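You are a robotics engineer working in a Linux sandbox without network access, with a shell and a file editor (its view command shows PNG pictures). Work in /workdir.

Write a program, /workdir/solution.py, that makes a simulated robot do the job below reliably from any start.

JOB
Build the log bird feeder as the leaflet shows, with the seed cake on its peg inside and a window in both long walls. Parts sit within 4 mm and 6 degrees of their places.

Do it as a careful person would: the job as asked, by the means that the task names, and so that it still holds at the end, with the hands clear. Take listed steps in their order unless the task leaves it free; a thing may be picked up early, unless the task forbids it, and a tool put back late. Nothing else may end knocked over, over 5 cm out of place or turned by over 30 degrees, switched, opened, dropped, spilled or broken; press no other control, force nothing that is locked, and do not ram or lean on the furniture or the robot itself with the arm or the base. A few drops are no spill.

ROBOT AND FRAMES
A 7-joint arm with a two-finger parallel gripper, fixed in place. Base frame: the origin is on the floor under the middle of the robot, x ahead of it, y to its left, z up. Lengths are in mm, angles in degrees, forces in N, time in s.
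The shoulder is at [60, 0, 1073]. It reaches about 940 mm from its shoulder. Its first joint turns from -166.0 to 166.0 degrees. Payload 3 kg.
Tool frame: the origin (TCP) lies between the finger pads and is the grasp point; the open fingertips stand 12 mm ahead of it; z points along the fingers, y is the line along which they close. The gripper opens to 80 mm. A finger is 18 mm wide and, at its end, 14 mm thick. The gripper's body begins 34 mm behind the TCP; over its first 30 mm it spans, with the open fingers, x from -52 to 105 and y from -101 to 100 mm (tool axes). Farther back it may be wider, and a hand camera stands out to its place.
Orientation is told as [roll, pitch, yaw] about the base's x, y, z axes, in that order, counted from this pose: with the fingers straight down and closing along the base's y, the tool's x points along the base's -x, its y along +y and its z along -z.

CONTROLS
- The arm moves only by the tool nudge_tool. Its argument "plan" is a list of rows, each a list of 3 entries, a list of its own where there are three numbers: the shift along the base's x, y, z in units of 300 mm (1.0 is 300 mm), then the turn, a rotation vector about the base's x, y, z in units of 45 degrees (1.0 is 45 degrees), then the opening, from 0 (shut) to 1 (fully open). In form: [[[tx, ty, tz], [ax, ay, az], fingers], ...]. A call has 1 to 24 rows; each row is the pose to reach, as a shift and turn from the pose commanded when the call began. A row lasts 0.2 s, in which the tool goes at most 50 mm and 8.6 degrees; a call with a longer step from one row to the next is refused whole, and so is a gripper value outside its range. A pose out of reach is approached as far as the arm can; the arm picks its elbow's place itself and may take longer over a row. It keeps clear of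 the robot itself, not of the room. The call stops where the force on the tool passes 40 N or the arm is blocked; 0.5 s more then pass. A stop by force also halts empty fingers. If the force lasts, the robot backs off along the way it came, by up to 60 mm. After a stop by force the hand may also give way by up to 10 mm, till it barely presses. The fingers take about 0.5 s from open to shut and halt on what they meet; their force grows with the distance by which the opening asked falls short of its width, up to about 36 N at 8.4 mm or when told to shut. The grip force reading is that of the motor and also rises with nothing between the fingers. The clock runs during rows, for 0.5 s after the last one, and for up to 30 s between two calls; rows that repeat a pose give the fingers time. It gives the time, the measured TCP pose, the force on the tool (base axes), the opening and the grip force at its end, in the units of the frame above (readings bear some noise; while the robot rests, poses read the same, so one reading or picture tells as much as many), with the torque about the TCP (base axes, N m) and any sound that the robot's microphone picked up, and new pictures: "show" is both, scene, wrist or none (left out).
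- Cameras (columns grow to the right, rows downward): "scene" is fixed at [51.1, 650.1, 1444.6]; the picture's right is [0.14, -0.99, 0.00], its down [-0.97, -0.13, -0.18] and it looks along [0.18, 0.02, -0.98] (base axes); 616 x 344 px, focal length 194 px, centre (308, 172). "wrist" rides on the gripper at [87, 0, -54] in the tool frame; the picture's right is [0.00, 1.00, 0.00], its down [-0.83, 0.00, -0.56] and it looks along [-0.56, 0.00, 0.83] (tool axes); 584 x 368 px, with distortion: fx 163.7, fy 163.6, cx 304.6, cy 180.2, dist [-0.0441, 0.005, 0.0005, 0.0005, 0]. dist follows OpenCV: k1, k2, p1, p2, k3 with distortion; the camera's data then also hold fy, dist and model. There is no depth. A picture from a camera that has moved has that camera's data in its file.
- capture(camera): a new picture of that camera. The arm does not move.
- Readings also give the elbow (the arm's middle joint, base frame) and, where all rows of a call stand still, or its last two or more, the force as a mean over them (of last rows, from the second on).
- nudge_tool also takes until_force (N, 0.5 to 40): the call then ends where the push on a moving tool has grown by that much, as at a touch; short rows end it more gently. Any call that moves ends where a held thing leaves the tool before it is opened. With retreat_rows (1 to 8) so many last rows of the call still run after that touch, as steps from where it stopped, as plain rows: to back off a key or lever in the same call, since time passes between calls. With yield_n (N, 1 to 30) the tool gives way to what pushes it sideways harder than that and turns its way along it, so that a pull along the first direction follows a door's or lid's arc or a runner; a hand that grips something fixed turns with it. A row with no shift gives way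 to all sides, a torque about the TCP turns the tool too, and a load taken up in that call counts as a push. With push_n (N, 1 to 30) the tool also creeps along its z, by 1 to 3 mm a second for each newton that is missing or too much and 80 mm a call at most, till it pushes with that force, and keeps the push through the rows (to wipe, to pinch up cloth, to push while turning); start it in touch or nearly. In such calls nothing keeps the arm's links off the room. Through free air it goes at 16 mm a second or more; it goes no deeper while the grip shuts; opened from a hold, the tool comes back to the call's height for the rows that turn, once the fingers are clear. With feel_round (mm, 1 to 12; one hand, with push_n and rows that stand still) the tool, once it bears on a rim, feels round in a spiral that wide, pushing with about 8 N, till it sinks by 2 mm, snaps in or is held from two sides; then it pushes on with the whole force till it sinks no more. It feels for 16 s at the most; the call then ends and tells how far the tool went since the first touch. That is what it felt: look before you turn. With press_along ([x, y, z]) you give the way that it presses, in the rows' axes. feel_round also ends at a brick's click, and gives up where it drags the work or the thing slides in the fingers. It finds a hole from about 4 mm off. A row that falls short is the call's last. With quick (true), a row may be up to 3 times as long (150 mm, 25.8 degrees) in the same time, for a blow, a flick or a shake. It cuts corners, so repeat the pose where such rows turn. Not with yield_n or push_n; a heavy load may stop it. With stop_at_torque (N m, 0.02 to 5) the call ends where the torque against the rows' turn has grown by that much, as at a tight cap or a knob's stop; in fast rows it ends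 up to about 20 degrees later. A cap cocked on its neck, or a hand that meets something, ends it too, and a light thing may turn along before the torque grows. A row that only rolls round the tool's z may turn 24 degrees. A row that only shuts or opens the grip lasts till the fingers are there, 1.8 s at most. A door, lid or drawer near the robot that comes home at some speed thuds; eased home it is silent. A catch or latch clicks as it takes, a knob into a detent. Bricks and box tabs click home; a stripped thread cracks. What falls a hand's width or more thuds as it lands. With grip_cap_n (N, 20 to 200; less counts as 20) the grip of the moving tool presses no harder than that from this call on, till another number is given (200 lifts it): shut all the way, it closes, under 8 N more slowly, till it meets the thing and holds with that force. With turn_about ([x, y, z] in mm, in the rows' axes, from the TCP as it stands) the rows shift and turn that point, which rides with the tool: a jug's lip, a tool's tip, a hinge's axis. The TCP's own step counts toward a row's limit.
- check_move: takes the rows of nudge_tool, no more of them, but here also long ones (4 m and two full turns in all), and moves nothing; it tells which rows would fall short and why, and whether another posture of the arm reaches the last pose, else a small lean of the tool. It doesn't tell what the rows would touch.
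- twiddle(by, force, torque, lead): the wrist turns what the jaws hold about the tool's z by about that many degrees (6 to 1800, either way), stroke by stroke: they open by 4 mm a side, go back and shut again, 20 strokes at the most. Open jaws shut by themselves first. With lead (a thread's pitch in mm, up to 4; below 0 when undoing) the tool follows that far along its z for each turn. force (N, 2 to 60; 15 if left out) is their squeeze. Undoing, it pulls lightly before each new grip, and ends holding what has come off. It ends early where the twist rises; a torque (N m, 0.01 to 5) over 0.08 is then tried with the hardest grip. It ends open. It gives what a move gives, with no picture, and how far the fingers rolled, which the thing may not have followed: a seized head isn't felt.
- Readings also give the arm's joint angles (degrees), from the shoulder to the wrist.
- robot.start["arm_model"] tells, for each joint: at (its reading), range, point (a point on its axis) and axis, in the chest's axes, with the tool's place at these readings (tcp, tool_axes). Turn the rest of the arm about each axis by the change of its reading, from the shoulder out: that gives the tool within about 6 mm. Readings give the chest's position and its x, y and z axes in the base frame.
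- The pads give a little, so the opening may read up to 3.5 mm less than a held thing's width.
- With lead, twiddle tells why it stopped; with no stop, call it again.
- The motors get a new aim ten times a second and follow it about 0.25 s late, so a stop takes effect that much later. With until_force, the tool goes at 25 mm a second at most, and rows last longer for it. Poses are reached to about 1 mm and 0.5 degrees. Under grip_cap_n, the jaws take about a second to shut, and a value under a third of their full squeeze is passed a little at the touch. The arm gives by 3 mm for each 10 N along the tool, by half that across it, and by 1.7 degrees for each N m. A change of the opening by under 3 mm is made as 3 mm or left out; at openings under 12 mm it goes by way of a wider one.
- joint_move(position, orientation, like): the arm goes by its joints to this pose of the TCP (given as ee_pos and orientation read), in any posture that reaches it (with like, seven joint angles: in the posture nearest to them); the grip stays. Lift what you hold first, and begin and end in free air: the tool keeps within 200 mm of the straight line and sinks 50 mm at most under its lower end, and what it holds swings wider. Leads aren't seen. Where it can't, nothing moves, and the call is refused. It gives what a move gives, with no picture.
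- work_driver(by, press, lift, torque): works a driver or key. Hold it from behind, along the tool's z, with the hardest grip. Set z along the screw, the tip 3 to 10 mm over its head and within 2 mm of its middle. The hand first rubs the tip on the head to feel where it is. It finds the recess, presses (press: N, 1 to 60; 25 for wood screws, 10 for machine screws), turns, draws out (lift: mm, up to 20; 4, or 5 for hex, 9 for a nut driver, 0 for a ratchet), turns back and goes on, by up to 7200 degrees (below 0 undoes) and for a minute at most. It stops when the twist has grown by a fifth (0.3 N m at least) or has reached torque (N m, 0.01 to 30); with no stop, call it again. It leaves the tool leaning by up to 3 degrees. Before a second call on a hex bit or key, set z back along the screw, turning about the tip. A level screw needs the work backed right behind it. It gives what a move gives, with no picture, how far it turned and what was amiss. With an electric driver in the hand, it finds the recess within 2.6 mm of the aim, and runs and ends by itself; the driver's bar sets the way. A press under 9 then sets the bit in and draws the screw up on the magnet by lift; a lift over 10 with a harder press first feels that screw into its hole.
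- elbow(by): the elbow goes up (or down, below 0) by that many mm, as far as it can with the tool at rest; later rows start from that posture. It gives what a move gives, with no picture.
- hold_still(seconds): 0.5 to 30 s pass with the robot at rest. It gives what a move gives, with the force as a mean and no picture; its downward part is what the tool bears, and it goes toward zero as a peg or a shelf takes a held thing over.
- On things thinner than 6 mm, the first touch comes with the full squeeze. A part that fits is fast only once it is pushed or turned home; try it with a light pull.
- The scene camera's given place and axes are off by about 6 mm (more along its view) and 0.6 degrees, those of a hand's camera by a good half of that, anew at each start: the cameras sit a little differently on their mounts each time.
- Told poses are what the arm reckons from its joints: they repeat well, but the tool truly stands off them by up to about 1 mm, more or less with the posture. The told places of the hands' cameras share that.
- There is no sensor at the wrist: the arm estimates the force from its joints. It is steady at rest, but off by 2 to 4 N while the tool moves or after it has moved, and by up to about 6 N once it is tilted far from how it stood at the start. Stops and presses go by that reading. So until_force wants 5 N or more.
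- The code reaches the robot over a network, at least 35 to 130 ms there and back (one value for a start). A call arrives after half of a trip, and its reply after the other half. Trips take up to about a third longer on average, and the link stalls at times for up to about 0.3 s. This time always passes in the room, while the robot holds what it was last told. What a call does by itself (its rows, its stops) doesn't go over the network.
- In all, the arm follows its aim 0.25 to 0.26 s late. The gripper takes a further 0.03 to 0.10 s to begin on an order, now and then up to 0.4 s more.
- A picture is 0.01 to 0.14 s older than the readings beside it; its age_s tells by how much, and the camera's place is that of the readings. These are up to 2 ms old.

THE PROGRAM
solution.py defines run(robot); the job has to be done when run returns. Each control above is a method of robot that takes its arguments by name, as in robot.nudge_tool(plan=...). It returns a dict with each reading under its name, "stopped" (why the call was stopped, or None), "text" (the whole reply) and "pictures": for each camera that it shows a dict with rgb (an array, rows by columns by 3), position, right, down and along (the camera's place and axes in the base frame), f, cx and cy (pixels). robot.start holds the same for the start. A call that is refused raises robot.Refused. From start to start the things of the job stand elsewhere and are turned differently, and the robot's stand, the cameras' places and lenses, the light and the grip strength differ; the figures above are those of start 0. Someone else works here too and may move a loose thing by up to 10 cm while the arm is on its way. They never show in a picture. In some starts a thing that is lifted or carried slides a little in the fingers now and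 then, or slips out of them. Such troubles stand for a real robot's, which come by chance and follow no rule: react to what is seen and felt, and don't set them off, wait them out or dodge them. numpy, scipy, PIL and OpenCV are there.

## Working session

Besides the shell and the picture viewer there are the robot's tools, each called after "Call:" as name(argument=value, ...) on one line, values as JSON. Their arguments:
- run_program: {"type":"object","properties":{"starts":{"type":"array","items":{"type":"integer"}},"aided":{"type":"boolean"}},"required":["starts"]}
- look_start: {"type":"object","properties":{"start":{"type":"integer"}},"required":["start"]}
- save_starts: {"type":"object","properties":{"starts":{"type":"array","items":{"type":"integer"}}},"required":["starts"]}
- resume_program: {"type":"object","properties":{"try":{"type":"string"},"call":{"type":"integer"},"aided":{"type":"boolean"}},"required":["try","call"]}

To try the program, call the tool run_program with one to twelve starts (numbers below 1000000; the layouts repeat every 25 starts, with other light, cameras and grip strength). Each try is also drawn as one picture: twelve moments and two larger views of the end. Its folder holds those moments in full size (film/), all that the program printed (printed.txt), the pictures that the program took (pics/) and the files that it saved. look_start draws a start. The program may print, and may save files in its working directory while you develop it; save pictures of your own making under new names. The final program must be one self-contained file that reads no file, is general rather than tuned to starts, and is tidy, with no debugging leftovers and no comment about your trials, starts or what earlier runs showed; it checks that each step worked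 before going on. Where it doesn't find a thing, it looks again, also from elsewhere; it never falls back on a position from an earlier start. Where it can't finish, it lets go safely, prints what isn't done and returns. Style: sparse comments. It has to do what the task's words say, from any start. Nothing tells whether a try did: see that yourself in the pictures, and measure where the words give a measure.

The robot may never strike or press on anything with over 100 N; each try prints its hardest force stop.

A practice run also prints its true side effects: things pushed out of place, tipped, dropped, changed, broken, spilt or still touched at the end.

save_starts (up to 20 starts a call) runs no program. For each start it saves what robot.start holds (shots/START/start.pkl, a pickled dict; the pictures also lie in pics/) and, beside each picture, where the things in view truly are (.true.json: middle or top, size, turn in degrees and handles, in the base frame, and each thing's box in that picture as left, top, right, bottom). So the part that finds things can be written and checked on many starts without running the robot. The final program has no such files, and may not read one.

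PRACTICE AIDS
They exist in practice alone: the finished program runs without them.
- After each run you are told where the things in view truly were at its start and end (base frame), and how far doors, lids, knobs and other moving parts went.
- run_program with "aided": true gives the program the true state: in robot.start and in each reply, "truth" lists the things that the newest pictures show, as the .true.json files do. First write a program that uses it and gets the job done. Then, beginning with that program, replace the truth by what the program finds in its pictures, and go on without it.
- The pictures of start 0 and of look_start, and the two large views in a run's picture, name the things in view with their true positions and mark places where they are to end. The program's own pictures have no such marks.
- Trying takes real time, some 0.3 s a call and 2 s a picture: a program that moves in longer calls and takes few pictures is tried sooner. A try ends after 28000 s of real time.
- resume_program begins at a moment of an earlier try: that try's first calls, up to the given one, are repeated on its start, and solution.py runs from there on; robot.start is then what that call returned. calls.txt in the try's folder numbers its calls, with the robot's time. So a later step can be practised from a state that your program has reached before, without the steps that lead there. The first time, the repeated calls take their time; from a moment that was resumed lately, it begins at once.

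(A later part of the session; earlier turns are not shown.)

```bash
cd /workdir; cat src/b_vision.py
```

```text
# ---------------------------------------------------------------- pictures

CAMERA = np.array([86.6, 0, -53.7])
PADS = np.array([(4.4, 45.5, 1.6), (4.4, -45.5, 1.6)])
TONES = np.array([[0.267, 0.267, 0.267], [1, 0, -1], [1, -1, 0]], np.float32)


def finger_solids(width, pad=0.0):
    solids = []
    for d in (1, -1):
        inner = width / 2 - pad
        outer = width / 2 + pad
        solids.append(box((-9 - pad, 9 + pad), (d * inner, d * (outer + 14.5)), (-6.5 - pad, 12 + pad)))
        solids.append(box((-10 - pad, 10 + pad), (d * (inner + 4), d * (outer + 26.5)), (-36, -5))
                      + [plane((0, d * 18, 11), (0, d * (outer + 15.5), -6))])
    return solids


class Blocker(Shape):
    """A shape that only ever stands in the way."""

    def __init__(self, solids, low, high):
        self.solids, self.low, self.high = [np.array(s, float) for s in solids], np.array(low), np.array(high)


class View:
    """A picture of the hand camera; `mount` holds the shared correction of the camera's place."""

    def __init__(self, picture, tool, width, mount):
        self.lens, self.mount = {k: v for k, v in picture.items() if k != "rgb"}, mount
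        axes = np.array([picture[k] for k in ("right", "down", "along")]).T
        self.told = shift(*picture["position"])
        self.told[:3, :3] = Rotation.from_matrix(axes).as_matrix()
        self.tool = moved(tool, self.told[:3, 3] - apply(tool, CAMERA))
        self.image = cv2.GaussianBlur(picture["rgb"].astype(np.int16) * 64, (0, 0), 0.6)
        self.hand = Blocker(finger_solids(width, 1.5) + [box((-24, 24), (-110, 110), (-100, -33))],
                            (-25, -110, -100), (25, 110, 15))

    @property
    def pose(self):
        return self.told @ self.mount

    @property
    def eye(self):
        return self.pose[:3, 3]

    def project(self, points):
        p = self.lens
        local = apply(inv(self.pose), points)
        depth = np.maximum(local[..., 2], 1e-3)
        x, y = np.clip(local[..., 0] / depth, -3, 3), np.clip(local[..., 1] / depth, -3, 3)
        k1, k2, p1, p2, k3 = p.get("dist", np.zeros(5))
        r2 = x * x + y * y
        scale = 1 + r2 * (k1 + r2 * (k2 + r2 * k3))
        return np.stack([(x * scale + 2 * p1 * x * y + p2 * (r2 + 2 * x * x)) * p["f"] + p["cx"],
                         (y * scale + p1 * (r2 + 2 * y * y) + 2 * p2 * x * y) * p.get("fy", p["f"]) + p["cy"]], -1)

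    def framed(self, pixels, border=5):
        rows, columns = self.image.shape[:2]
        x, y = pixels[..., 0], pixels[..., 1]
        return (x > border) & (y > border) & (x < columns - 1 - border) & (y < rows - 1 - border)

    def sees(self, points, bodies=()):
        """Which points lie in the picture, hidden neither by the hand nor by the bodies."""
        seen = np.nonzero(self.framed(self.project(points)))[0]
        for shape, pose in [(self.hand, self.tool)] + [(b.shape, b.pose) for b in bodies]:
            back = inv(pose)
            seen = seen[~shape.hides(apply(back, points[seen]), apply(back, self.eye))]
        return seen

    def colours(self, pixels, how=cv2.INTER_LINEAR):
        return cv2.remap(self.image, pixels.astype(np.float32), None, how) / np.float32(64)

    def overlook(self, points):
        """The colours at a grid of points, and how steeply they are seen; 0 where they aren't."""
        pixels, rays = self.project(points), self.eye - points
        fingertips = self.project(apply(self.tool, (11, 0, 14)))[1] - 4
        steepness = rays[..., 2] / np.sqrt(np.einsum("...a,...a", rays, rays))
        return self.colours(pixels), np.float32(steepness * (self.framed(pixels, 2) & (pixels[..., 1] < fingertips)))

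    def edge_strength(self, pixels, normals, reach):
        """The picture's gradient across each edge point, in half pixels out to `reach`."""
        steps = np.arange(-np.ceil(reach) - 1, np.ceil(reach) + 1.1, 0.5)
        line = pixels[:, None] + steps[:, None] * normals[:, None]
        side = 0.8 * normals[:, None, ::-1] * (1, -1)
        profile = sum(self.colours(line + d * side, cv2.INTER_CUBIC) for d in (1, -1)) @ TONES.T / 2
        return steps[1:-1], norm(profile[:, 2:] - profile[:, :-2])

    def find_edges(self, pixels, normals, reach):
        steps, strength = self.edge_strength(pixels, normals, reach)
        inner = strength[:, 1:-1]
        peaks = np.where((inner >= strength[:, :-2]) & (inner > strength[:, 2:]), inner, 0)
        best = (np.sqrt(peaks) * np.exp(-(steps[1:-1] / reach) ** 2)).argmax(1)
        rows = np.arange(len(best))
        a, b, c = (strength[rows, best + k] for k in range(3))
        return steps[best + 1] + 0.5 * np.clip(0.5 * (a - c) / np.minimum(a - 2 * b + c, -1e-6), -1, 1), peaks[rows, best]


class Part:
    def __init__(self, kind, pose, propped=False):
        self.kind, self.pose, self.propped = kind, pose, propped
        self.score, self.doubtful = 0.0, False
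        self.step = self.slot = None

    @property
    def shape(self):
        return SHAPES[self.kind]

    @property
    def middle(self):
        return apply(self.pose, self.shape.middle)

    @property
    def skin(self):
        return apply(self.pose, self.shape.skin)

    @property
    def standing(self):
        return abs(self.pose[2, 0]) > 0.9

    def near(self, others, margin=60):
        return [o for o in others if o is not self and norm(o.middle - self.middle) < o.shape.radius + self.shape.radius + margin]


def visible_edges(part, view, others):
    shape = part.shape
    towards = apply(inv(part.pose), view.eye) - shape.points
    outline = ((shape.left * towards).sum(1) > 0) != ((shape.right * towards).sum(1) > 0)
    chosen = np.nonzero(outline | ~shape.rounded)[0]
    return chosen[view.sees(apply(part.pose, shape.points[chosen]), [part] + part.near(others))]


def edge_geometry(part, view, chosen):
    """Edge points, their pixels and normals in the picture, and pixels moved per mm along each base axis."""
    points = apply(part.pose, part.shape.points[chosen])
    pixels = view.project(points)
    rates = (view.project(points[:, None] + 0.05 * np.eye(3)) - pixels[:, None]) / 0.05
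    along = np.einsum("na,nab->nb", part.shape.along[chosen] @ part.pose[:3, :3].T, rates)
    normals = along[:, ::-1] * (-1, 1) / (norm(along)[:, None] + 1e-9)
    return points, pixels, normals, np.einsum("nab,nb->na", rates, normals)


def edge_terms(part, view, chosen, reach):
    points, pixels, normals, rates = edge_geometry(part, view, chosen)
    error, strength = view.find_edges(pixels, normals, reach)
    weight = np.minimum(strength / 14, 1) ** 2 * np.maximum(1 - (error / reach) ** 2, 0) ** 2 / (1 + (error / (0.35 * reach)) ** 2)
    return points, rates, error, weight


def twist_rates(points, rates, centre):
    return np.hstack([rates, np.radians(np.cross(points - centre, rates))])


FLAT, PROPPED = np.array([20, 20, 1e-3, 1e-3, 1e-3, 20]), np.array([20, 20, 4, 4, 4, 20])


def fit(parts, views, others=(), reaches=(4, 3, 2, 1.5), slack=FLAT, axes=np.eye(3)):
    """Moves the parts as one onto their edges in the pictures; `slack` is their freedom along and about `axes`."""
    basis = np.kron(np.eye(2), axes)
    stiffness = basis @ np.diag(1 / np.asarray(slack, float) ** 2) @ basis.T
    total = np.zeros(6)
    for i, reach in enumerate(reaches):
        if i == 0 or reach >= 3 and len(parts) == 1 or i == len(reaches) - 2:
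            seen = [(part, view, visible_edges(part, view, [*parts, *others])) for part in parts for view in views]
        lhs, rhs, middle = stiffness.copy(), -stiffness @ total, parts[0].middle
        for part, view, chosen in seen:
            if len(chosen):
                points, rates, error, weight = edge_terms(part, view, chosen, reach)
                jacobian = twist_rates(points, rates, middle)
                lhs += jacobian.T @ (jacobian * weight[:, None])
                rhs += jacobian.T @ (weight * error)
        step = np.linalg.solve(lhs, rhs)
        total += step
        for part in parts:
            part.pose = shift(*middle + step[:3]) @ turn(step[3:]) @ shift(*-middle) @ part.pose


def locate_camera(views):
    """A first guess of the camera's place on its mount, from where the dark pads of the open fingers show."""
    view, spots = views[0], []
    pads, brightest = apply(view.tool, PADS), np.max([v.image[..., 1] for v in views], axis=0)
    for x, y in view.project(pads).astype(int):
        window = brightest[y - 40:y + 40, x - 50:x + 50]
        _, _, stats, centres = cv2.connectedComponentsWithStats(np.uint8(window < 0.7 * window.min() + 0.3 * np.median(window)))
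        spots.append(centres[1 + stats[1:, cv2.CC_STAT_AREA].argmax()] + (x - 50, y - 40))

    def misfit(place):
        view.mount[:3, 3] = place
        return (view.project(pads) - spots).ravel()

    misfit(least_squares(misfit, np.zeros(3)).x)


def calibrate(parts, views, table, reaches, stiffness=0.3):
    """Fits the camera's mount, the table's height and the parts lying on it together; returns that height."""
    mount, place = views[0].mount, shift(*views[0].mount[:3, 3])
    prior = np.repeat([stiffness, 20 + 10 * stiffness], 3)
    for i, reach in enumerate(reaches):
        if i % 2 == 0:
            seen = [(k, view, visible_edges(part, view, parts)) for k, part in enumerate(parts) for view in views
                    if norm(part.middle - view.eye) < 2.2 * (view.eye[2] - table)]
        size = 7 + 3 * len(parts)
        lhs, rhs = np.eye(size) * 0.01, np.zeros(size)
        lhs[:6, :6] += np.diag(prior)
        rhs[:6] -= prior * np.concatenate(gap(place, mount))
        for k, view, chosen in seen:
            if len(chosen):
                points, rates, error, weight = edge_terms(parts[k], view, chosen, reach)
                camera = -twist_rates(points, rates, view.eye) @ np.kron(np.eye(2), view.pose[:3, :3])
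                jacobian = np.hstack([camera, twist_rates(points, rates, parts[k].middle)[:, [2, 0, 1, 5]]])
                index = np.r_[:7, 7 + 3 * k:10 + 3 * k]
                lhs[np.ix_(index, index)] += jacobian.T @ (jacobian * weight[:, None])
                rhs[index] += jacobian.T @ (weight * error)
        step = np.linalg.solve(lhs, rhs)
        mount[:] = mount @ shift(*step[:3]) @ turn(step[3:6])
        table += step[6]
        for part, (dx, dy, yaw) in zip(parts, step[7:].reshape(-1, 3)):
            middle = part.middle
            part.pose = shift(*middle + (dx, dy, step[6])) @ turn(Z, yaw) @ shift(*-middle) @ part.pose
    return table


# ---------------------------------------------------------------- finding parts

# Hue and its tolerance, then the ranges of saturation and of brightness, all relative to the table's mat.
HUES = {PALE: (57, 9, (0.33, 1.2), (-0.5, 1)), BOARD: (56, 9, (0.36, 1.2), (-0.6, 0.6)), RUST: (42, 9, (0.42, 1.6), (-1.6, 0.35)),
        DARK: (42, 20, (0.15, 0.5), (-1.5, -0.1)), SEED: (66, 10, (0.22, 0.8), (-0.3, 1)), RED: (4, 18, (0.5, 3), (-2.5, 0)),
        GREEN: (130, 35, (0.25, 2), (-2, 0.2)), MAT: (0, 1e4, (-1, 0.03), (-1, 1)), PAPER: (50, 25, (0.14, 0.3), (0, 1))}
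CELL = 3.0
SHADE = 0.8
HOUSE, FOUND, SURE = 0.2, 0.3, 0.55  # the least evidence for the house, for a part, and for a part beyond doubt


def tint(rgb, mat):
    logs = np.log(np.maximum(rgb, 4) / mat).astype(np.float32)
    red, blue = logs[..., 0] - logs[..., 1], logs[..., 2] - logs[..., 1]
    return np.degrees(np.arctan2(-blue, red)), np.hypot(red, blue), logs[..., 1]


def likeness(tints, hue, shade=0.0):
    angle, saturation, brightness = tints
    centre, spread, (dull, vivid), (dim, bright) = HUES[hue]
    outside = (np.maximum(np.maximum(dull - saturation, saturation - vivid), 0) / 0.07) ** 2
    outside += (np.maximum(np.maximum(dim - shade - brightness, brightness - bright), 0) / 0.2) ** 2
    return np.exp(-outside - (wrap(angle - centre) / spread) ** 4 / 2)


def resting(kind, roll=0, pitch=0):
    """The part's pose when it lies at the origin, rolled about its length or stood on end."""
    pose = turn(Y, pitch) @ turn(X, roll)
    corners = apply(pose, SHAPES[kind].corners)
    middle = apply(pose, SHAPES[kind].middle)
    return shift(-middle[0], -middle[1], -corners[:, 2].min()) @ pose


def grid(low, high, height, cell):
    x, y = np.meshgrid(*(np.arange(a, b, cell) for a, b in zip(low, high)))
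    return np.dstack([x, y, np.full(x.shape, height)])


class Mosaic:
    """The table from above, put together from the views that look at each spot most steeply."""

    def __init__(self, views, low, high, height, cell=CELL):
        self.low, self.cell, self.points = np.array(low, float), cell, grid(low, high, height, cell)
        self.rgb, self.steepness = np.zeros(self.points.shape, np.float32), np.zeros(self.points.shape[:2], np.float32)
        total = self.steepness + np.float32(1e-20)
        for view in views:
            rows, columns = self.cells(view.eye + np.outer((-1.7, 1.7), X + Y) * (view.eye[2] - height))
            window = np.s_[rows[0]:rows[1] + 1, columns[0]:columns[1] + 1]
            rgb, steepness = view.overlook(self.points[window])
            weight = steepness ** 14
            self.rgb[window] += rgb * weight[..., None]
            total[window] += weight
            self.steepness[window] = np.maximum(self.steepness[window], steepness)
        self.rgb /= total[..., None]

    def covered(self, parts, margin):
        """The cells within `margin` of the parts' outlines."""
        mask = np.zeros(self.rgb.shape[:2], np.uint8)
        for part in parts:
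            corners = (apply(part.pose, part.shape.corners)[:, :2] - self.low) / self.cell
            cv2.fillConvexPoly(mask, cv2.convexHull(np.round(corners * 16).astype(np.int32)), 1, shift=4)
        return cv2.distanceTransform(1 - mask, cv2.DIST_L2, 5) <= margin / self.cell

    def cells(self, points):
        index = np.round((np.asarray(points)[..., :2] - self.low) / self.cell).astype(int)
        return np.clip(index[..., 1], 0, len(self.rgb) - 1), np.clip(index[..., 0], 0, self.rgb.shape[1] - 1)


def footprint_kernels(shape, pose):
    """For each colour of the part's top, a kernel that rewards it inside and punishes it around."""
    half = int(shape.radius / CELL) + 5
    top = np.full((2 * half + 1,) * 2, -1)
    spots = apply(pose, shape.spots)
    upward = np.nonzero(shape.normals @ pose[2, :3] > 0.3)[0]
    for k in upward[np.argsort(spots[upward, 2])]:
        column, row = np.round(spots[k, :2] / CELL).astype(int) + half
        top[row - 1:row + 2, column - 1:column + 2] = shape.hues[k]
    outline = cv2.convexHull(np.round((apply(pose, shape.corners)[:, :2] / CELL + half) * 16).astype(np.int32))
    body = cv2.fillConvexPoly(np.zeros(top.shape, np.uint8), outline, 1, shift=4)
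    ring = (cv2.dilate(body, np.ones((7, 7))) - cv2.dilate(body, np.ones((3, 3)))).astype(np.float32)
    ring[:, ~body.any(0)] *= body.sum(1).max() / body.sum(0).max() / 2 + 0.5
    kernels = {hue: ((top == hue) & (body > 0)).astype(np.float32) for hue in set(top[body > 0]) - {-1}}
< truncated lines 307-361 >
...           tints = tint(view.colours(view.project(spots)[None])[0], mat)
            matches += [likeness(tints, hue, SHADE)[hues == hue] for hue in set(hues)]
    return float(np.concatenate(matches).mean())


def evidence(parts, views, others, mat):
    return edge_share(parts, views, others) * colour_share(parts, views, others, mat)


def nearest_views(views, point, count):
    views = [v for v in views if len(v.sees(point + 20 * np.array([X, -X, Y, -Y]))) > 2]
    return sorted(views, key=lambda v: norm(v.eye - point))[:count]


def overlap(a, b):
    return bool(a.near([b], 0)) and (b.shape.distance(apply(inv(b.pose) @ a.pose, a.shape.spots)) < 1.5).mean() > 0.08


def refit(part, views, others, mat):
    """Fits a loose part to the views and scores it."""
    scale = max([1] + [300 / norm(v.eye - part.middle) for v in views])
    slack = (PROPPED if part.propped or part.standing else FLAT) * (1, 1, 1, 1, 1, 1e-4 if part.kind == "cake" else 1)
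    fit([part], views, others, (4 * scale, 3 * scale, 3, 2, 1.5), slack)
    part.score = evidence([part], views, others, mat)
    return part


def settle(part, views, others, mat):
    return refit(part, nearest_views(views, part.middle, 3), others, mat)


def prop(part, others, table):
    """Lifts a part that lies on the table onto the others in its way, to the line that bears its middle highest."""
    xs = np.linspace(-1, 1, 20) * part.shape.high[0]
    points = (np.vstack([p.skin for p in others]) - (*part.middle[:2], table)) @ turn(Z, heading(part.pose[:, 0]))[:3, :3]
    points = points[abs(points[:, 1]) < 7]
    tops = np.array([points[abs(points[:, 0] - x) < 4.5, 2].max(initial=0) for x in xs])
    slopes = (tops[10:] - tops[:10, None]) / (xs[10:] - xs[:10, None])
    heights = tops[10:] - slopes * xs[10:]
    tilt = np.degrees(np.arctan(slopes.flat[heights.argmax()]))
    part.pose, part.propped = moved(part.pose, heights.max() * Z, tilt * np.cross(part.pose[:3, 0], Z)), True
    return part


def guesses(family, spot, yaw, table):
    for kind, roll in family:
        for flip in (0, 180) if kind in ("floor", "roof half") or roll % 180 else (0,):
            yield Part(kind, shift(spot[0], spot[1], table) @ turn(Z, yaw + flip) @ resting(kind, roll), propped=roll % 45 > 0)


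def freedom(part, views, others, table, mat):
    """The share of the ground just round the part that shows no unknown wood."""
    outline = np.vstack([part.skin[::25] * (1, 1, 0) + (dx, dy, table) for dx in (-10, 10) for dy in (-10, 10)])
    pixels = [(view, view.project(outline[view.sees(outline, [part] + part.near(others))])) for view in nearest_views(views, part.middle, 3)]
    return np.concatenate([[1]] + [warmth(view.colours(seen[None])[0], mat) < 0.42 for view, seen in pixels if len(seen)]).mean()


def tell_window(part, views, others, mat):
    """Settles on which side a window log is cut out, by what shows through it; it stays doubtful if the views don't tell."""
    wood = {}
    for kind, z in (("notch-up log", 21.5), ("notch-down log", 2.5)):
        gap_points, shares = np.array(list(itertools.product(np.linspace(-22, 22, 9), (-4, 0, 4), [z]))), [[0.5] * 6]
        for view in nearest_views(views, part.middle, 8):
            eye = apply(inv(part.pose), view.eye)
            beyond = gap_points + 40 * (gap_points - eye) / norm(gap_points - eye)[:, None]
            clear = apply(part.pose, gap_points[~np.any([SHAPES[kind].hides(beyond + d * Y, eye) for d in (1.5, -1.5)], axis=0)])
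            pixels = view.project(clear[view.sees(clear, part.near(others))])
            shares += [likeness(tint(view.colours(pixels[None])[0], mat), RUST, SHADE)] if len(pixels) else []
        wood[kind] = np.concatenate(shares).mean()
    part.doubtful = np.ptp(list(wood.values())) < 0.35
    part.kind = part.kind if part.doubtful else min(wood, key=wood.get)


def identify(part, family, views, others, table, mat):
    """The member of the family that fits best about where this part lies."""
    tried = []
    for nudge in ((0, 0), (0, 7), (0, -7), (10, 0), (-10, 0), (0, 13), (0, -13)):
        yaw = heading(part.pose[:, 0])
        for guess in guesses(family, part.middle + turn(Z, yaw)[:3, :2] @ nudge, yaw, table):
            tried.append(settle(prop(guess, others, table) if part.propped else guess, views, others, mat))
        best = max(tried, key=lambda p: p.score - 0.06 * p.propped)
        if best.score > SURE:
            break
        part = best if best.score > FOUND else part
    if best.score < SURE:
        best.score *= min(freedom(best, views, others, table, mat) / 0.9, 1) ** 4
    if piece(best.kind) == "window log":
        tell_window(best, views, others, mat)
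    return best


def distinct(parts, known):
    """The best of the parts first, without those that stand in another's place."""
    kept = []
    for part in sorted(parts, key=lambda p: -p.score):
        if not any(overlap(part, p) or overlap(p, part) for p in [*kept, *known]):
            kept.append(part)
    return kept


def candidates(kind, roll, count, views, low, high, table, mat, known, lift=0):
    """Spots and headings where the colours of a part show, if it lies this high over the table."""
    shape, rest = SHAPES[kind], resting(kind, roll)
    extent = np.ptp(apply(rest, shape.corners), axis=0)
    mosaic = Mosaic(views, low, high, table + lift + (10 if kind == "roof half" else min(0.7 * extent[2], 24)))
    kernels, tints, unclaimed = footprint_kernels(shape, rest), tint(mosaic.rgb, mat), ~mosaic.covered(known, 3)
    maps = {hue: likeness(tints, hue) * np.maximum(unclaimed, 0.5 * (lift > 0)) for hue in kernels}
    yaws = [0] if kind == "cake" else np.arange(0, 360 if kind in ("floor", "roof half") or roll % 180 else 180, 4)
    return best_matches(mosaic, maps, kernels, yaws, count, extent * (0.5, 0.8, 0))


def detect(family, count, views, low, high, table, mat, known=(), least=0.2, lifts=(0,)):
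    """Finds up to `count` parts on the table or, with lifts, on the known ones; a family lists look-alikes as (kind, roll)."""
    found = []
    for (kind, roll), lift in itertools.product(family, lifts):
        for spot, yaw in candidates(kind, roll, 2 * count + 2, views, low, high, table, mat, known, lift) if roll % 90 == 0 else ():
            found += [settle(prop(p, known, table) if lift else p, views, known, mat) for p in guesses([(kind, roll)], spot, yaw, table)]
    chosen = distinct([p for p in found if p.score > least / 5], known)[:count + 4]
    for k, part in enumerate(chosen):
        others = [p for p in chosen if p is not part and p.score > FOUND / 2] + list(known)
        chosen[k] = identify(part, family, views, others, table, mat)
    return distinct([p for p in chosen if p.score > least], known)[:count]


def trace(part, views, others, mat):
    """A part that was left standing on end, wherever the pictures show it best near there."""
    offsets, spots = grid((-120, -120), (121, 121), 0, 4).reshape(-1, 3), apply(part.pose, part.shape.spots[::8])
    match = sum(likeness(tint(v.colours(v.project(spots + offsets[:, None])), mat), part.shape.hues[0], SHADE).mean(1) for v in views)
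    middle = part.middle + offsets[np.argmax(match - norm(offsets) / 1e3)]
    trials = [Part(part.kind, shift(*middle) @ turn(Z, yaw) @ shift(*-part.middle) @ part.pose) for yaw in range(-45, 46, 15)]
    return max((refit(trial, views, others, mat) for trial in trials), key=lambda p: p.score)


def fit_house(house, moves, views, others, mat):
    """The evidence for the house and its parts as fitted, from the best of the moves."""
    trials = [[Part(p.kind, move @ p.pose) for p in house] for move in moves]
    for trial in trials:
        fit(trial, views, trial[0].near(others), (6, 4, 2.5, 1.5), (3, 3, 0.3, 1e-3, 1e-3, 2))
    return max(((evidence(trial, views, others, mat), trial) for trial in trials), key=lambda pair: pair[0])


def fit_seat(kind, seat, views, others, mat):
    """A part as it sits in its seat, or on top of it, or leans there."""
    trials = []
    for height, pitch, roll in ((0, 0, 0), (6, 0, 0), (3, 3, 0), (3, -3, 0), (1, 0, 10), (1, 0, -10), (2.5, 0, 20), (2.5, 0, -20)):
        trial = Part(kind, moved(seat, height * Z) @ shift(z=10) @ turn(Y, pitch) @ turn(X, roll) @ shift(z=-10))
        fit([trial], views, others, (5, 3, 2, 1.5), (2, 2, 2, 1, 2, 1), seat[:3, :3])
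        trial.score = evidence([trial], views, others, mat)
        trials.append(trial)
    return max(trials, key=lambda p: p.score + 0.05 * (p is trials[0]))


def house_moves(house, view, others, mat, count):
    """Shifts and turns on the table that bring the house's colours to where the picture shows them, the best first."""
    centre, floor, options = house[0].middle, house[0].shape, []
    tints = tint(view.image / np.float32(64), mat)
    maps = np.array([cv2.GaussianBlur(likeness(tints, hue, SHADE), (0, 0), 2) for hue in range(len(HUES))])
    offsets = grid((-132, -132), (133, 133), 0, 6).reshape(-1, 3)
    rim = np.array([(x, y, 0) for x, y in itertools.product(*np.linspace(floor.low - 9, floor.high + 9, 16).T[:2])])
    rim = rim[floor.distance(rim) > 8]
    for yaw in range(-60, 61, 5):
        spin = shift(*centre) @ turn(Z, yaw) @ shift(*-centre)
        turned = [Part(p.kind, spin @ p.pose) for p in house]
        spots, hues = map(np.concatenate, zip(*(visible_faces(p, view, turned + others) for p in turned)))
        around = apply(turned[0].pose, rim)
        around, every = around[view.sees(around, turned + others)], len(spots) // 150 + 1
        spots, hues = np.vstack([spots[::every], around]), np.concatenate([hues[::every], np.full(len(around), MAT)])
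        pixels = view.project(spots + offsets[:, None])
        x, y = np.moveaxis(np.int32(pixels * view.framed(pixels)[..., None]), -1, 0)
        scores = maps[hues, y, x].mean(1)
        options.append((scores.max(), shift(*offsets[scores.argmax()]) @ spin))
    return [move for _, move in sorted(options, key=lambda option: -option[0])[:count]]


def find_leaflet(views, low, high, table, mat, facing):
    """The leaflet, in a list; it stands like a tent and is found by its lower edge on the mat."""
    mosaic = Mosaic(views, low, high, table + 5)
    maps = {hue: likeness(tint(mosaic.rgb, mat), hue) for hue in (PAPER, MAT)}
    x, y = np.meshgrid(*[np.arange(-80, 81) * CELL] * 2)
    sheet = (abs(x) < 210) & (y > 0) & (y < 40)
    around = (abs(x) < 235) & (y > -20) & (y < 40) & ~sheet
    sheet, around = np.float32(sheet / sheet.sum()), np.float32(around / around.sum())
    kernels = {PAPER: sheet - around, MAT: around - sheet}
    for spot, yaw in best_matches(mosaic, maps, kernels, facing - 90 + np.arange(-60, 61, 2), 1, (0, 0), 0.8):
        leaflet = Part("leaflet", shift(*spot, table) @ turn(Z, yaw))
        fit([leaflet], sorted(views, key=lambda v: norm(v.eye - leaflet.pose[:3, 3]))[:5], reaches=(6, 4, 3, 2))
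        return [leaflet]
    return []


class Ground:
    """The extent of the mat, and points that outline unknown things on it."""

    def __init__(self, views, low, high, table, mat, known):
        self.mosaic = Mosaic(views, low, high, table, 6.0)
        claimed = np.any([self.mosaic.covered([p], np.clip(0.6 * p.shape.high[2], 12, 30)) for p in known], axis=0)
        bare = (likeness(tint(self.mosaic.rgb, mat), MAT) > 0.5) & (self.mosaic.steepness > 0.6)
        _, labels = cv2.connectedComponents(cv2.erode(np.uint8(bare), np.ones((3, 3))))
        beside = labels[self.mosaic.covered(known[:1], 60) & (labels > 0)]
        outline = cv2.convexHull(cv2.findNonZero(np.uint8(labels == np.bincount(beside, minlength=2).argmax())))
        self.mat = cv2.fillConvexPoly(np.zeros_like(labels, np.uint8), outline, 1) > 0
        self.insets = cv2.distanceTransform(np.uint8(self.mat), cv2.DIST_L2, 5) * self.mosaic.cell
        heights, misfits = np.r_[8:80:8, 80:280:20], []
        solid = unknown = self.mat & ~claimed
        for height in heights:
            rgb, steepness = map(np.array, zip(*(view.overlook(np.resize(self.mosaic.points[solid] + height * Z, (solid.sum() // 500 + 1, 500, 3)))
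                                                 for view in views)))
            rgb, seen = rgb.reshape(len(views), -1, 3)[:, :solid.sum()], steepness.reshape(len(views), -1)[:, :solid.sum()] > 0.45
            colours, spread, filled = np.log(rgb + 10), np.full(solid.shape, 0.4), solid.copy()
            colours -= (colours * seen[..., None]).sum(0) / (seen.sum(0)[..., None] + 1e-6)
            spread[solid] = np.minimum(((norm(colours) * seen).sum(0) + 0.05) / np.maximum(seen.sum(0) - 1, 0.1), 0.4)
            filled[solid] = ~((likeness(tint(rgb, mat), MAT) > 0.5) & seen).any(0)
            solid, unknown = filled, filled if height == heights[0] else unknown
            misfits.append(np.where(solid, cv2.blur(spread * unknown, (7, 7)), np.inf))
        tops = cv2.dilate(np.float32(heights[np.argmin(misfits, axis=0)] * unknown), np.ones((3, 3)))
        self.clutter = self.mosaic.points[unknown] + np.outer(tops[unknown] + 8, Z)

    def explain(self, part):
        """Forgets the unknown things that were this part."""
        points = apply(inv(part.pose), self.clutter * (1, 1, 0) + part.middle * Z)
        self.clutter = self.clutter[part.shape.distance(points) > 24]

    def holds(self, points):
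        return self.mat[self.mosaic.cells(points)].all(-1)

    def exposure(self, points):
        """By how much the points are nearer to the mat's edge than is safe."""
        return np.maximum(110 - self.insets[self.mosaic.cells(points)], 0)


def warmth(rgb, mat):
    red, _, blue = np.moveaxis(rgb / mat, -1, 0)
    return (red - blue) / (red + 0.16)


def table_height(views, low, high, mat):
    """The height at which the views agree best on the wooden things."""
    def agreement(height):
        rgb, steepness = map(np.array, zip(*(view.overlook(grid(low, high, height, 8.0)) for view in views)))
        seen = steepness > 0.6
        warm = np.clip(warmth(rgb, mat) - 0.23, 0, 0.2) * seen
        pairs = warm.sum(0) ** 2 - (warm ** 2).sum(0)
        return pairs.sum() / (((warm ** 2).sum(0) * (seen.sum(0) - 1)).sum() + 1e-6)

    rough = max(np.arange(560, views[0].eye[2] - 150, 20), key=agreement)
    return max(rough + np.arange(-16, 17, 2), key=agreement) - 10


def find_table(views, low, high):
    """The table's height and the colour of its grey mat; the hand's white body shows the light's colour."""
    grey = np.median([view.image[-8:, 250:350] for view in views], axis=(0, 1, 2)) / 64 * (0.68, 0.73, 0.76)
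    table = table_height(views, low, high, grey)
    mosaic = Mosaic(views, low, high, table, 6.0)
    around = cv2.blur(np.float32(warmth(mosaic.rgb, grey) > 0.33), (20, 20)) > 0.15
    plain = np.vstack([mosaic.rgb[around & (tint(mosaic.rgb, grey)[1] < 0.1) & (mosaic.steepness > 0.6)], grey])
    return table, np.median(plain[plain[:, 1] >= np.percentile(plain[:, 1], 35)], axis=0)
```

```bash
cd /workdir; sed -n 305,363p src/b_vision.py; cat w/sp.py; cat w/t39.py
```

```text
    ring[:, ~body.any(0)] *= body.sum(1).max() / body.sum(0).max() / 2 + 0.5
    kernels = {hue: ((top == hue) & (body > 0)).astype(np.float32) for hue in set(top[body > 0]) - {-1}}
    kernels = {hue: k for hue, k in kernels.items() if k.sum() > 0.08 * body.sum()}
    main = max(kernels, key=lambda hue: kernels[hue].sum())
    kernels = {hue: k / k.sum() / len(kernels) for hue, k in kernels.items()}
    kernels[main] -= 0.7 * ring / ring.sum()
    return kernels


def best_matches(mosaic, maps, kernels, yaws, count, apart, least=0.3):
    best, best_yaw = np.full(mosaic.rgb.shape[:2], -1, np.float32), np.zeros(mosaic.rgb.shape[:2])
    for yaw in yaws:
        score = 0
        for hue, kernel in kernels.items():
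            spin = cv2.getRotationMatrix2D((len(kernel) // 2,) * 2, -float(yaw), 1)
            score = score + cv2.filter2D(maps[hue], -1, cv2.warpAffine(kernel, spin, kernel.shape), borderType=cv2.BORDER_CONSTANT)
        best_yaw[score > best] = yaw
        best = np.maximum(best, score)
    for _ in range(count):
        cell = np.unravel_index(best.argmax(), best.shape)
        if best[cell] < least:
            return
        yield mosaic.points[cell][:2], best_yaw[cell]
        offset = (mosaic.points - mosaic.points[cell]) @ turn(Z, best_yaw[cell])[:3, :3]
        best[(abs(offset[..., 0]) < apart[0]) & (abs(offset[..., 1]) < apart[1])] = -1


def edge_share(parts, views, others):
    """The share of the parts' edges that the pictures show, with most weight on the least supported direction."""
    found, expected = np.zeros((3, 3)), np.eye(3) * 1e-3
    for part, view in itertools.product(parts, views):
        chosen = visible_edges(part, view, [*parts, *others])
        if len(chosen) >= 10:
            points, pixels, normals, rates = edge_geometry(part, view, chosen)
            error, strength = view.find_edges(pixels, normals, 2)
            jacobian = twist_rates(points, rates, parts[0].middle)[:, [0, 1, 5 if parts[0].kind != "cake" else 2]] / np.median(norm(rates))
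            expected += jacobian.T @ jacobian
            found += jacobian.T @ (jacobian * (np.clip(strength / 4 - 0.5, 0, 1) * np.exp(-(error / 0.9) ** 2))[:, None])
    shares = np.linalg.eigvals(np.linalg.solve(expected, found)).real
    return float(shares.min() + shares.mean()) / 2


def visible_faces(part, view, others):
    """Points on the faces that the picture should show, and their colours."""
    spots, normals = apply(part.pose, part.shape.spots), part.shape.normals @ part.pose[:3, :3].T
    facing = np.nonzero((normals * (view.eye - spots)).sum(1) > 0.4 * norm(view.eye - spots))[0]
    facing = facing[view.sees(spots[facing], [part] + part.near(others))]
    return spots[facing], part.shape.hues[facing]


def colour_share(parts, views, others, mat):
    """The share of the parts' faces that show their colours."""
    matches = [[0]]
    for part, view in itertools.product(parts, views):
        spots, hues = visible_faces(part, view, [*parts, *others])
        if len(spots):
            tints = tint(view.colours(view.project(spots)[None])[0], mat)
            matches += [likeness(tints, hue, SHADE)[hues == hue] for hue in set(hues)]
    return float(np.concatenate(matches).mean())
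from st import *
def spot(run,n):
    folder=glob.glob(f'/workdir/runs/{run}*')[0]; d=pickle.load(open(f'{folder}/spot_{n}.pkl','rb'))
    start,replies=pickle.load(open(folder+'/replies.pkl','rb')); caps=[o['pictures']['wrist'] for n,k,o in replies if n=='capture']
    pics=sorted(glob.glob(folder+'/pics/*_wrist.png'),key=lambda f:int(os.path.basename(f).split('_')[0]))[-len(caps):]
    views=[View({**caps[i-1],'rgb':cv2.imread(pics[i-1])[:,:,::-1].copy()},t,w,d['mount']) for i,t,w in d['views']]
    return with_insets(d['scene']),d['mat'],views,d['args']
if __name__=='__main__':
    sc,mat,views,args=spot(sys.argv[1],sys.argv[2]); print(args)
    crop=tuple(map(int,os.environ.get('C','20,280,150,450').split(',')))
    sheet([overlay(v,[],2,crop) for v in views[:4]],2,'a.png')
"""replays every recorded spot_missing call with the present code"""
from sp import *
import re
B=Builder.__new__(Builder); B.stood=[]
for run in sys.argv[1:]:
  for folder in sorted(glob.glob(f'/workdir/runs/{run}*')):
    old=[l for l in open(folder+'/log.txt') if 'spotted' in l]
    for n in range(1,len(old)+1):
        sc,mat,views,args=spot(os.path.basename(folder),n); B.scene,B.mat=sc,mat
        if not any(map(B.lacking,FAMILIES)): continue
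        t0=time.time(); f=B.spot_missing(views,*args)
        o=re.findall(r"\('([a-z -]+)', array\(\[(.*?)\]\), (?:np.float64\()?([\d.]+)\)?, array\(\[(.*?)\]\), (\w+)",old[n-1])
        same=len(o)==len(f) and all(a[0]==p.kind and norm(np.array(eval(a[1]))-p.middle)<3 and (a[4]=='True')==p.propped for a,p in zip(o,f))
        if not same: print(os.path.basename(folder),n,len(views),'%.0fs'%(time.time()-t0),'old',[(a[0],a[1].replace(' ',''),a[2],a[4]) for a in o],'new',[(p.kind,p.middle.round(),round(float(p.score),2),p.pose[2,:3],p.propped) for p in f],flush=True)
        else: print('.',end='',flush=True)
```

```bash
cd /workdir; sed -n 1,310p src/e_build.py
```

```text
# ---------------------------------------------------------------- the job

FAMILIES = [["roof half"], ["cake"], ["ridge"], ["perch"], ["notch-up log", "notch-down log", "gable"], ["short log"]]
LOW, HIGH = np.array([-500, -700]), np.array([1100, 1100])
SWEEP = (-75, 110)  # farther round, the robot's body is in the arm's way
# How far a part may sink, tip, swivel and shift lengthwise in the fingers.
SLIDES = (sorted(itertools.product((0, 4, 9, 16, 23, 30), (0, 8, -8, 16, -16), [0], [0]), key=norm)
          + [(0, 0, d * yaw, 0) for yaw in (7, 14, 21) for d in (1, -1)]
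          + [(0, 0, 0, d * along) for along in range(10, 121, 10) for d in (1, -1)])
SOFT_GRIP = (56, 50.2, 47.0)  # openings that ease the fingers onto the cake, to about 2 N


class Stuck(Exception):
    pass


def upright(kinds):
    return [(kind, 0) for kind in kinds]


def any_way(kinds):
    """The kinds with the rolls that look different; at 30 and 60 degrees a part leans on something."""
    rolls = {"short log": (0, 45, 90), "notch-up log": (0, 45, 90), "notch-down log": (0, 45), "gable": (0, 30, 60, 90),
             "ridge": (0, 30, 60, 90, 180), "perch": (0, 30, 60, 90)}
    return [(kind, roll) for kind in kinds for roll in rolls.get(kind, [0])]


class Builder:
    def __init__(self, robot):
        self.arm = Arm(robot)
        self.scene = self.mat = self.confirmed = None
        self.carried = self.held = self.hold = self.origin = self.wanted = None
        self.stood = []

    # ---- getting about

    def route(self, goal):
        """A way over everything to a pose in free air."""
        arm, points = self.arm, hand_points(max(self.arm.opening, self.arm.width))[::2]
        if self.carried:
            points = np.vstack([points, apply(self.held, self.carried.shape.skin[::4])])
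        relief = self.scene.relief(self.scene.others(self.carried), (arm.aim[:3, 3] + goal[:3, 3]) / 2, extent=800, cell=4.0)
        options = []
        for pull in (0, 40, 100, 200):
            path = arc(arm.aim, goal, pull)
            clear = (path[:, 2, 3] - relief.room(path, points, 20)).max() + 38
            path[:, 2, 3] = np.linspace(max(arm.aim[2, 3], clear), max(goal[2, 3], clear), len(path))
            options.append((clear + pull / 4 + 100 * np.isinf(strain(path)).sum(), path))
        path = min(options, key=lambda option: option[0])[1]
        lift = [path[0]] * 2 if path[0, 2, 3] > arm.aim[2, 3] + 1 else []
        drop = [path[-1], goal] if path[-1, 2, 3] > goal[2, 3] + 1 else []
        return *lift, *path[1:], *drop

    def travel(self, goal):
        arm = self.arm
        if arm.move(*self.route(goal)):
            return True
        if arm.stopped:
            return False
        arm.straighten()
        return arm.move(*self.route(goal))

    def look_at(self, point, height, yaw=0, pitch=0):
        """A picture from about this height over the point, from further back or up where there is no room."""
        radius, azimuth = norm((point - SHOULDER)[:2]), np.clip(heading(point - SHOULDER), *SWEEP)
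        relief = self.scene.relief(self.scene.others(self.carried), point, extent=800, cell=4.0)
        for back in range(0, 400, 20):
            pose = from_polar(max(radius - back, 360), azimuth, self.scene.table, yaw, pitch) @ shift(-40, 0, -height)
            pose[2, 3] += max(20 - relief.room(pose[None], hand_points(80), 20)[0], 0)
            if strain(pose[None])[0] < 4:
                break
        self.arm.opening = self.arm.opening if self.carried else 80.0
        self.travel(pose)
        return self.arm.look()

    def swing(self, radius, azimuth):
        arm = self.arm
        for _ in range(2):
            if arm.move(*arc(moved(arm.aim, (OVERVIEW - arm.aim[2, 3]) * Z), from_polar(radius, azimuth, OVERVIEW))):
                return
            arm.straighten()
        raise Stuck("the arm could not look round")

    def sweep(self, radius, azimuths):
        views, now = [], polar(self.arm.aim)[1]
        for azimuth in sorted(azimuths, reverse=abs(now - max(azimuths)) < abs(now - min(azimuths))):
            self.swing(radius, azimuth)
            views.append(self.arm.look())
        return views

    # ---- finding things

    def find_floor(self):
        """Looks over the table from above; returns the pictures."""
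        views = []
        for radius, azimuths in ((400, range(-30, 91, 24)), (560, range(-75, 102, 22))):
            views += self.sweep(radius, azimuths)
            locate_camera(views)
            table, self.mat = find_table(views, LOW, HIGH)
            for floor in detect(upright(["floor"]), 1, views, LOW, HIGH, table, self.mat, least=0.15):
                facing = heading(floor.middle - SHOULDER)
                self.swing(400, facing + 9)
                self.arm.straighten()
                views += self.sweep(620, np.linspace(facing - 45, min(facing + 63, 104), 7))
                fixtures = find_leaflet(views, LOW, HIGH, table, self.mat, facing)
                self.scene = Scene(table, floor, fixtures, Ground(views, LOW, HIGH, table, self.mat, [floor] + fixtures))
                return views
        raise Stuck("the feeder's floor was not found")

    def measure_floor(self, far):
        """Fits the floor, the table's height and the camera's mount to close pictures, and returns these."""
        scene, guess = self.scene, self.arm.mount.copy()
        for rise, least in ((0, 0.6), (-6, 0.56), (6, 0.52), (-3, 0.48), (3, 0.44)):
            centre, table, self.arm.mount[:] = scene.floor.middle, scene.table + rise, guess
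            close = [self.look_at(centre, *how) for how in ((190, 0, 0), (130, -80, 0), (150, 0, -22), (120, 0, 18), (130, 100, 0))]
            for floor in detect(upright(["floor"]), 1, close[:1], centre[:2] - 250, centre[:2] + 250, table, self.mat, least=0.05):
                views = close + nearest_views(far, floor.middle, 3)
                table = calibrate([floor], views, table, (10, 10, 8, 6, 5, 4), 200)
                table = calibrate([floor], views, table, (5, 4, 3, 2, 2, 1.5, 1.5))
                scene.floor.pose = floor.pose
                if evidence([floor], close, [], self.mat) > least:
                    scene.table = table
                    return close
        raise Stuck("the feeder's floor could not be measured")

    def survey(self):
        views = self.find_floor()
        scene, close = self.scene, self.measure_floor(views)
        scene.fixtures = find_leaflet(views, LOW, HIGH, scene.table, self.mat, heading(scene.floor.middle - SHOULDER))
        views += close
        for kinds in FAMILIES:
            scene.loose += detect(upright(kinds), self.lacking(kinds) + 1, views, LOW, HIGH, scene.table, self.mat, scene.others(None), 0.2)
        for part in sorted(scene.loose, key=lambda p: heading(p.middle - SHOULDER)):
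            if not any(norm(v.eye - part.middle) < 270 for v in nearest_views(views, part.middle, 1)):
                views.append(self.look_at(part.middle, 150))
        found = [identify(part, upright(kinds), views, scene.others(part), scene.table, self.mat)
                 for kinds in FAMILIES for part in scene.loose if part.kind in kinds]
        scene.loose = []
        self.adopt([part for part in found if part.score > FOUND])
        scene.table = calibrate(scene.others(None), views, scene.table, (2, 1.5, 1.5, 1.2))
        scene.ground = Ground(views, LOW, HIGH, scene.table, self.mat, scene.others(None) + scene.fixtures)
        if any(map(self.lacking, FAMILIES)):
            self.search(scene.floor.middle)

    def lacking(self, kinds):
        """How many parts of these kinds are not accounted for."""
        pieces = set(map(piece, kinds))
        return sum(STOCK[name] for name in pieces) - sum(piece(p.kind) in pieces for p in self.scene.others(None))

    def adopt(self, parts):
        for part in distinct(parts, self.scene.others(None)):
            if self.lacking([part.kind]):
                self.scene.loose.append(part)
                self.scene.ground.explain(part)

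    def spot_missing(self, views, around, spread, least, lifts=(0,)):
        scene = self.scene
        low, high = np.maximum(around[:2] - spread, LOW), np.minimum(around[:2] + spread, HIGH)
        found = [trace(part, views, scene.others(None), self.mat) for part in self.stood if self.lacking([part.kind])]
        for kinds in filter(self.lacking, FAMILIES):
            family = any_way(kind for kind in kinds if self.lacking([kind]))
            found += detect(family, self.lacking(kinds), views, low, high, scene.table, self.mat, scene.others(None), least, lifts)
        return [part for part in found if part.score > least]

    def examine(self, around, heights, lifts=(0,)):
        """Looks at a place from several sides, till what is missing has been found there."""
        views = []
        for height, (yaw, pitch) in zip(heights, ((0, 0), (80, 0), (0, -22), (-60, 12))):
            views.append(self.look_at(around, height, yaw, pitch))
            if self.scene.floor in self.review(views[-1], 280):
                self.find_house()
            if len(views) in (1, len(heights)):
                more = len(views) > 1
                self.adopt(self.spot_missing(views, around, 260, FOUND + 0.1 if more else SURE, lifts if more else (0,)))
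            if not any(map(self.lacking, FAMILIES)):
                return True
        return False

    def search(self, around):
        """Looks for the parts that are not where they were thought to be: near a place first, then all over the table."""
        around, lifts = np.append(around[:2], self.scene.table), (0, 25, 60, 95)
        if self.examine(around, (210, 200, 190, 220), lifts):
            return
        facing = heading(self.scene.floor.middle - SHOULDER)
        views = self.sweep(560, np.linspace(facing - 50, min(facing + 70, 100), 7))
        for part in self.spot_missing(views, around, 2000, 0.15, lifts[:2]):
            if self.lacking([part.kind]) and self.examine(part.middle, (150, 150, 170), lifts):
                return

    def still_there(self, part, view):
        """Refits a loose part to the picture; False if it isn't there."""
        trial = refit(copy.copy(part), [view], self.scene.others(part), self.mat)
        there = trial.score > (FOUND / 2 if part.standing else FOUND)
        if there:
            part.pose, part.score = trial.pose, trial.score
        return there

    def review(self, view, radius):
        """Returns the things that should show well in this picture and don't; the loose ones among them are forgotten."""
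        scene, gone = self.scene, []

        def shows(part, others):
            spots, distance = part.skin[::40], norm(part.middle - view.eye)
            return distance < min(radius, 2 * (view.eye[2] - scene.table)) and len(view.sees(spots, part.near(others))) > 0.7 * len(spots)

        for part in scene.loose:
            if part is not self.carried and shows(part, scene.others(part)):
                colours = colour_share([part], [view], scene.others(part), self.mat)
                if colours * edge_share([part], [view], scene.others(part)) < FOUND and not self.still_there(part, view) and colours < 0.55:
                    gone.append(part)
        scene.loose = [p for p in scene.loose if p not in gone]
        if shows(scene.floor, scene.loose) and evidence(scene.house, [view], scene.loose, self.mat) < HOUSE and not self.track_house(view):
            gone.append(scene.floor)
        return gone

    def refit_house(self, moves, views, least=HOUSE):
        """Fits the house to the pictures, starting from each of the moves; False if it isn't there."""
        scene = self.scene
        score, house = fit_house(scene.house, [shift(z=scene.table - scene.floor.pose[2, 3]) @ m for m in moves], views, scene.loose, self.mat)
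        if least / 2 < score < 0.35 or len(moves) > 1:
            nudges = [shift(d) for d in (0, 3, -3)] + [shift(y=d) for d in (3, -3)] + [turn(Z, d) for d in (3, -3)]
            score, house = fit_house(house, [house[0].pose @ n @ inv(house[0].pose) for n in nudges], views, scene.loose, self.mat)
        for part, fitted in zip(scene.house, house) if score > least else ():
            part.pose = fitted.pose
        return score > least

    def track_house(self, view):
        """Refits the house, then its floor alone; less has to show past a roof half in the hand, or after a false alarm."""
        scene = self.scene
        hidden, confirmed = bool(self.carried) and self.carried.kind == "roof half", self.confirmed == len(scene.house)
        if not self.refit_house([np.eye(4)], [view], HOUSE * 0.7 ** hidden * 0.6 ** confirmed):
            return False
        fit([scene.floor], [view], scene.others(scene.floor), (2.5, 2, 1.5), (0.1, 0.1, 0.02, 1e-3, 1e-3, 0.05))
        return True

    def find_house(self):
        scene, centre = self.scene, self.scene.floor.middle
        for height in (250, 290, 210):
            views = [self.look_at(centre, height, yaw) for yaw in (0, 80)]
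            if self.refit_house([move for view in views for move in house_moves(scene.house, view, scene.loose, self.mat, 2)], views):
                self.confirmed = len(scene.house) if norm(scene.floor.middle - centre) < 4 else None
                return scene.ground.explain(scene.floor)
        raise Stuck("the feeder is no longer where it stood, and was not found again")

    def look_over(self, part):
        """A picture of a part of the house from above and outside."""
        scene = self.scene
        for _ in range(2):
            view = self.look_at(part.middle + 0.6 * (part.middle - scene.floor.middle), 130 + part.middle[2] - scene.table)
            if self.track_house(view):
                break
            self.find_house()
        return view

    def track_held(self, view):
        """Refits the carried part, which may have slid or been pressed square in the fingers; False if it has slid far."""
        part, tool, trials = self.carried, view.tool, []
        others, centre = part.near(self.scene.others(part)), apply(self.held, self.hold.tool[:3, 3])
        kind, slack = ("pinched cake", (0.3, 1, 1, 1, 1, 0.01)) if part.kind == "cake" else (part.kind, (4, 1, 4, 1, 4, 1))
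        for sunk, pitch, yaw, along in SLIDES[:1] if part.kind == "cake" else SLIDES:
            trial = Part(kind, shift(z=-sunk) @ tool @ shift(*centre) @ turn((0, pitch, yaw)) @ shift(*-centre) @ self.held @ shift(along))
            fit([trial], [view], others, (10, 7, 5), (0.02, *slack[1:]), tool[:3, :3])
            fit([trial], [view], others, (5, 4, 3, 2, 1.5), slack, tool[:3, :3])
            trial.score = evidence([trial], [view], others, self.mat)
            trials.append(trial)
            if max(p.score for p in trials) > max(0.68 - 0.05 * len(trials), FOUND + 0.12):
                break
        best = max(trials, key=lambda p: p.score + 0.04 * (p is trials[0]))
        before, part.score = apply(tool @ self.held, best.shape.skin), best.score
        if not self.sure_of_hold():
            return True
        part.pose, self.held = best.pose, inv(tool) @ best.pose
        return norm(best.skin - before).max() < 8

    def slot_pose(self, step, slot, view):
        """Where the slot is, going by the parts that it rests on."""
        scene, supports = self.scene, self.scene.supports(step)
        if not supports:
            return scene.floor.pose @ slot
        for part in supports:
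            fit([part], [view], scene.others(part), (2, 1.5, 1.2), (0.15, 0.15, 0.02, 1e-3, 0.02, 0.1), part.pose[:3, :3])
        nominal = np.array([apply(p.slot, X * apply(inv(p.slot), slot[:3, 3])[0]) for p in supports])
        actual = np.array([apply(p.pose @ inv(p.slot), point) for p, point in zip(supports, nominal)])
        yaw = heading(actual[1] - actual[0]) - heading(nominal[1] - nominal[0])
        return shift(*actual.mean(0)) @ turn(Z, yaw) @ shift(*-nominal.mean(0)) @ slot

    def supported(self, step, view):
        """False if the picture belies a part that this step rests on."""
        scene = self.scene
        shown = [p for p in scene.supports(step) if len(visible_edges(p, view, scene.others(p))) > 120]
        return self.confirmed == len(scene.house) or all(evidence([p], [view], scene.others(p), self.mat) > HOUSE / 2 for p in shown)

    # ---- handling

    def pick(self, grasp):
        """Takes the part up; False if it has to be planned anew."""
        arm, scene, part = self.arm, self.scene, grasp.part
        arm.opening, planned = grasp.opening, part.pose @ grasp.tool
        if not self.travel(moved(planned, 55 * Z)):
            return self.back_off(planned, part.middle)
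        view = arm.look()
        if not self.still_there(part, view):
            scene.loose.remove(part)
        gone = self.review(view, 230) if part in scene.loose else [part]
        if gone:
            return self.back_off(planned, gone[0].middle)
        goal = part.pose @ grasp.tool
        if rows_between(planned, goal, 12) > 0.5:
```

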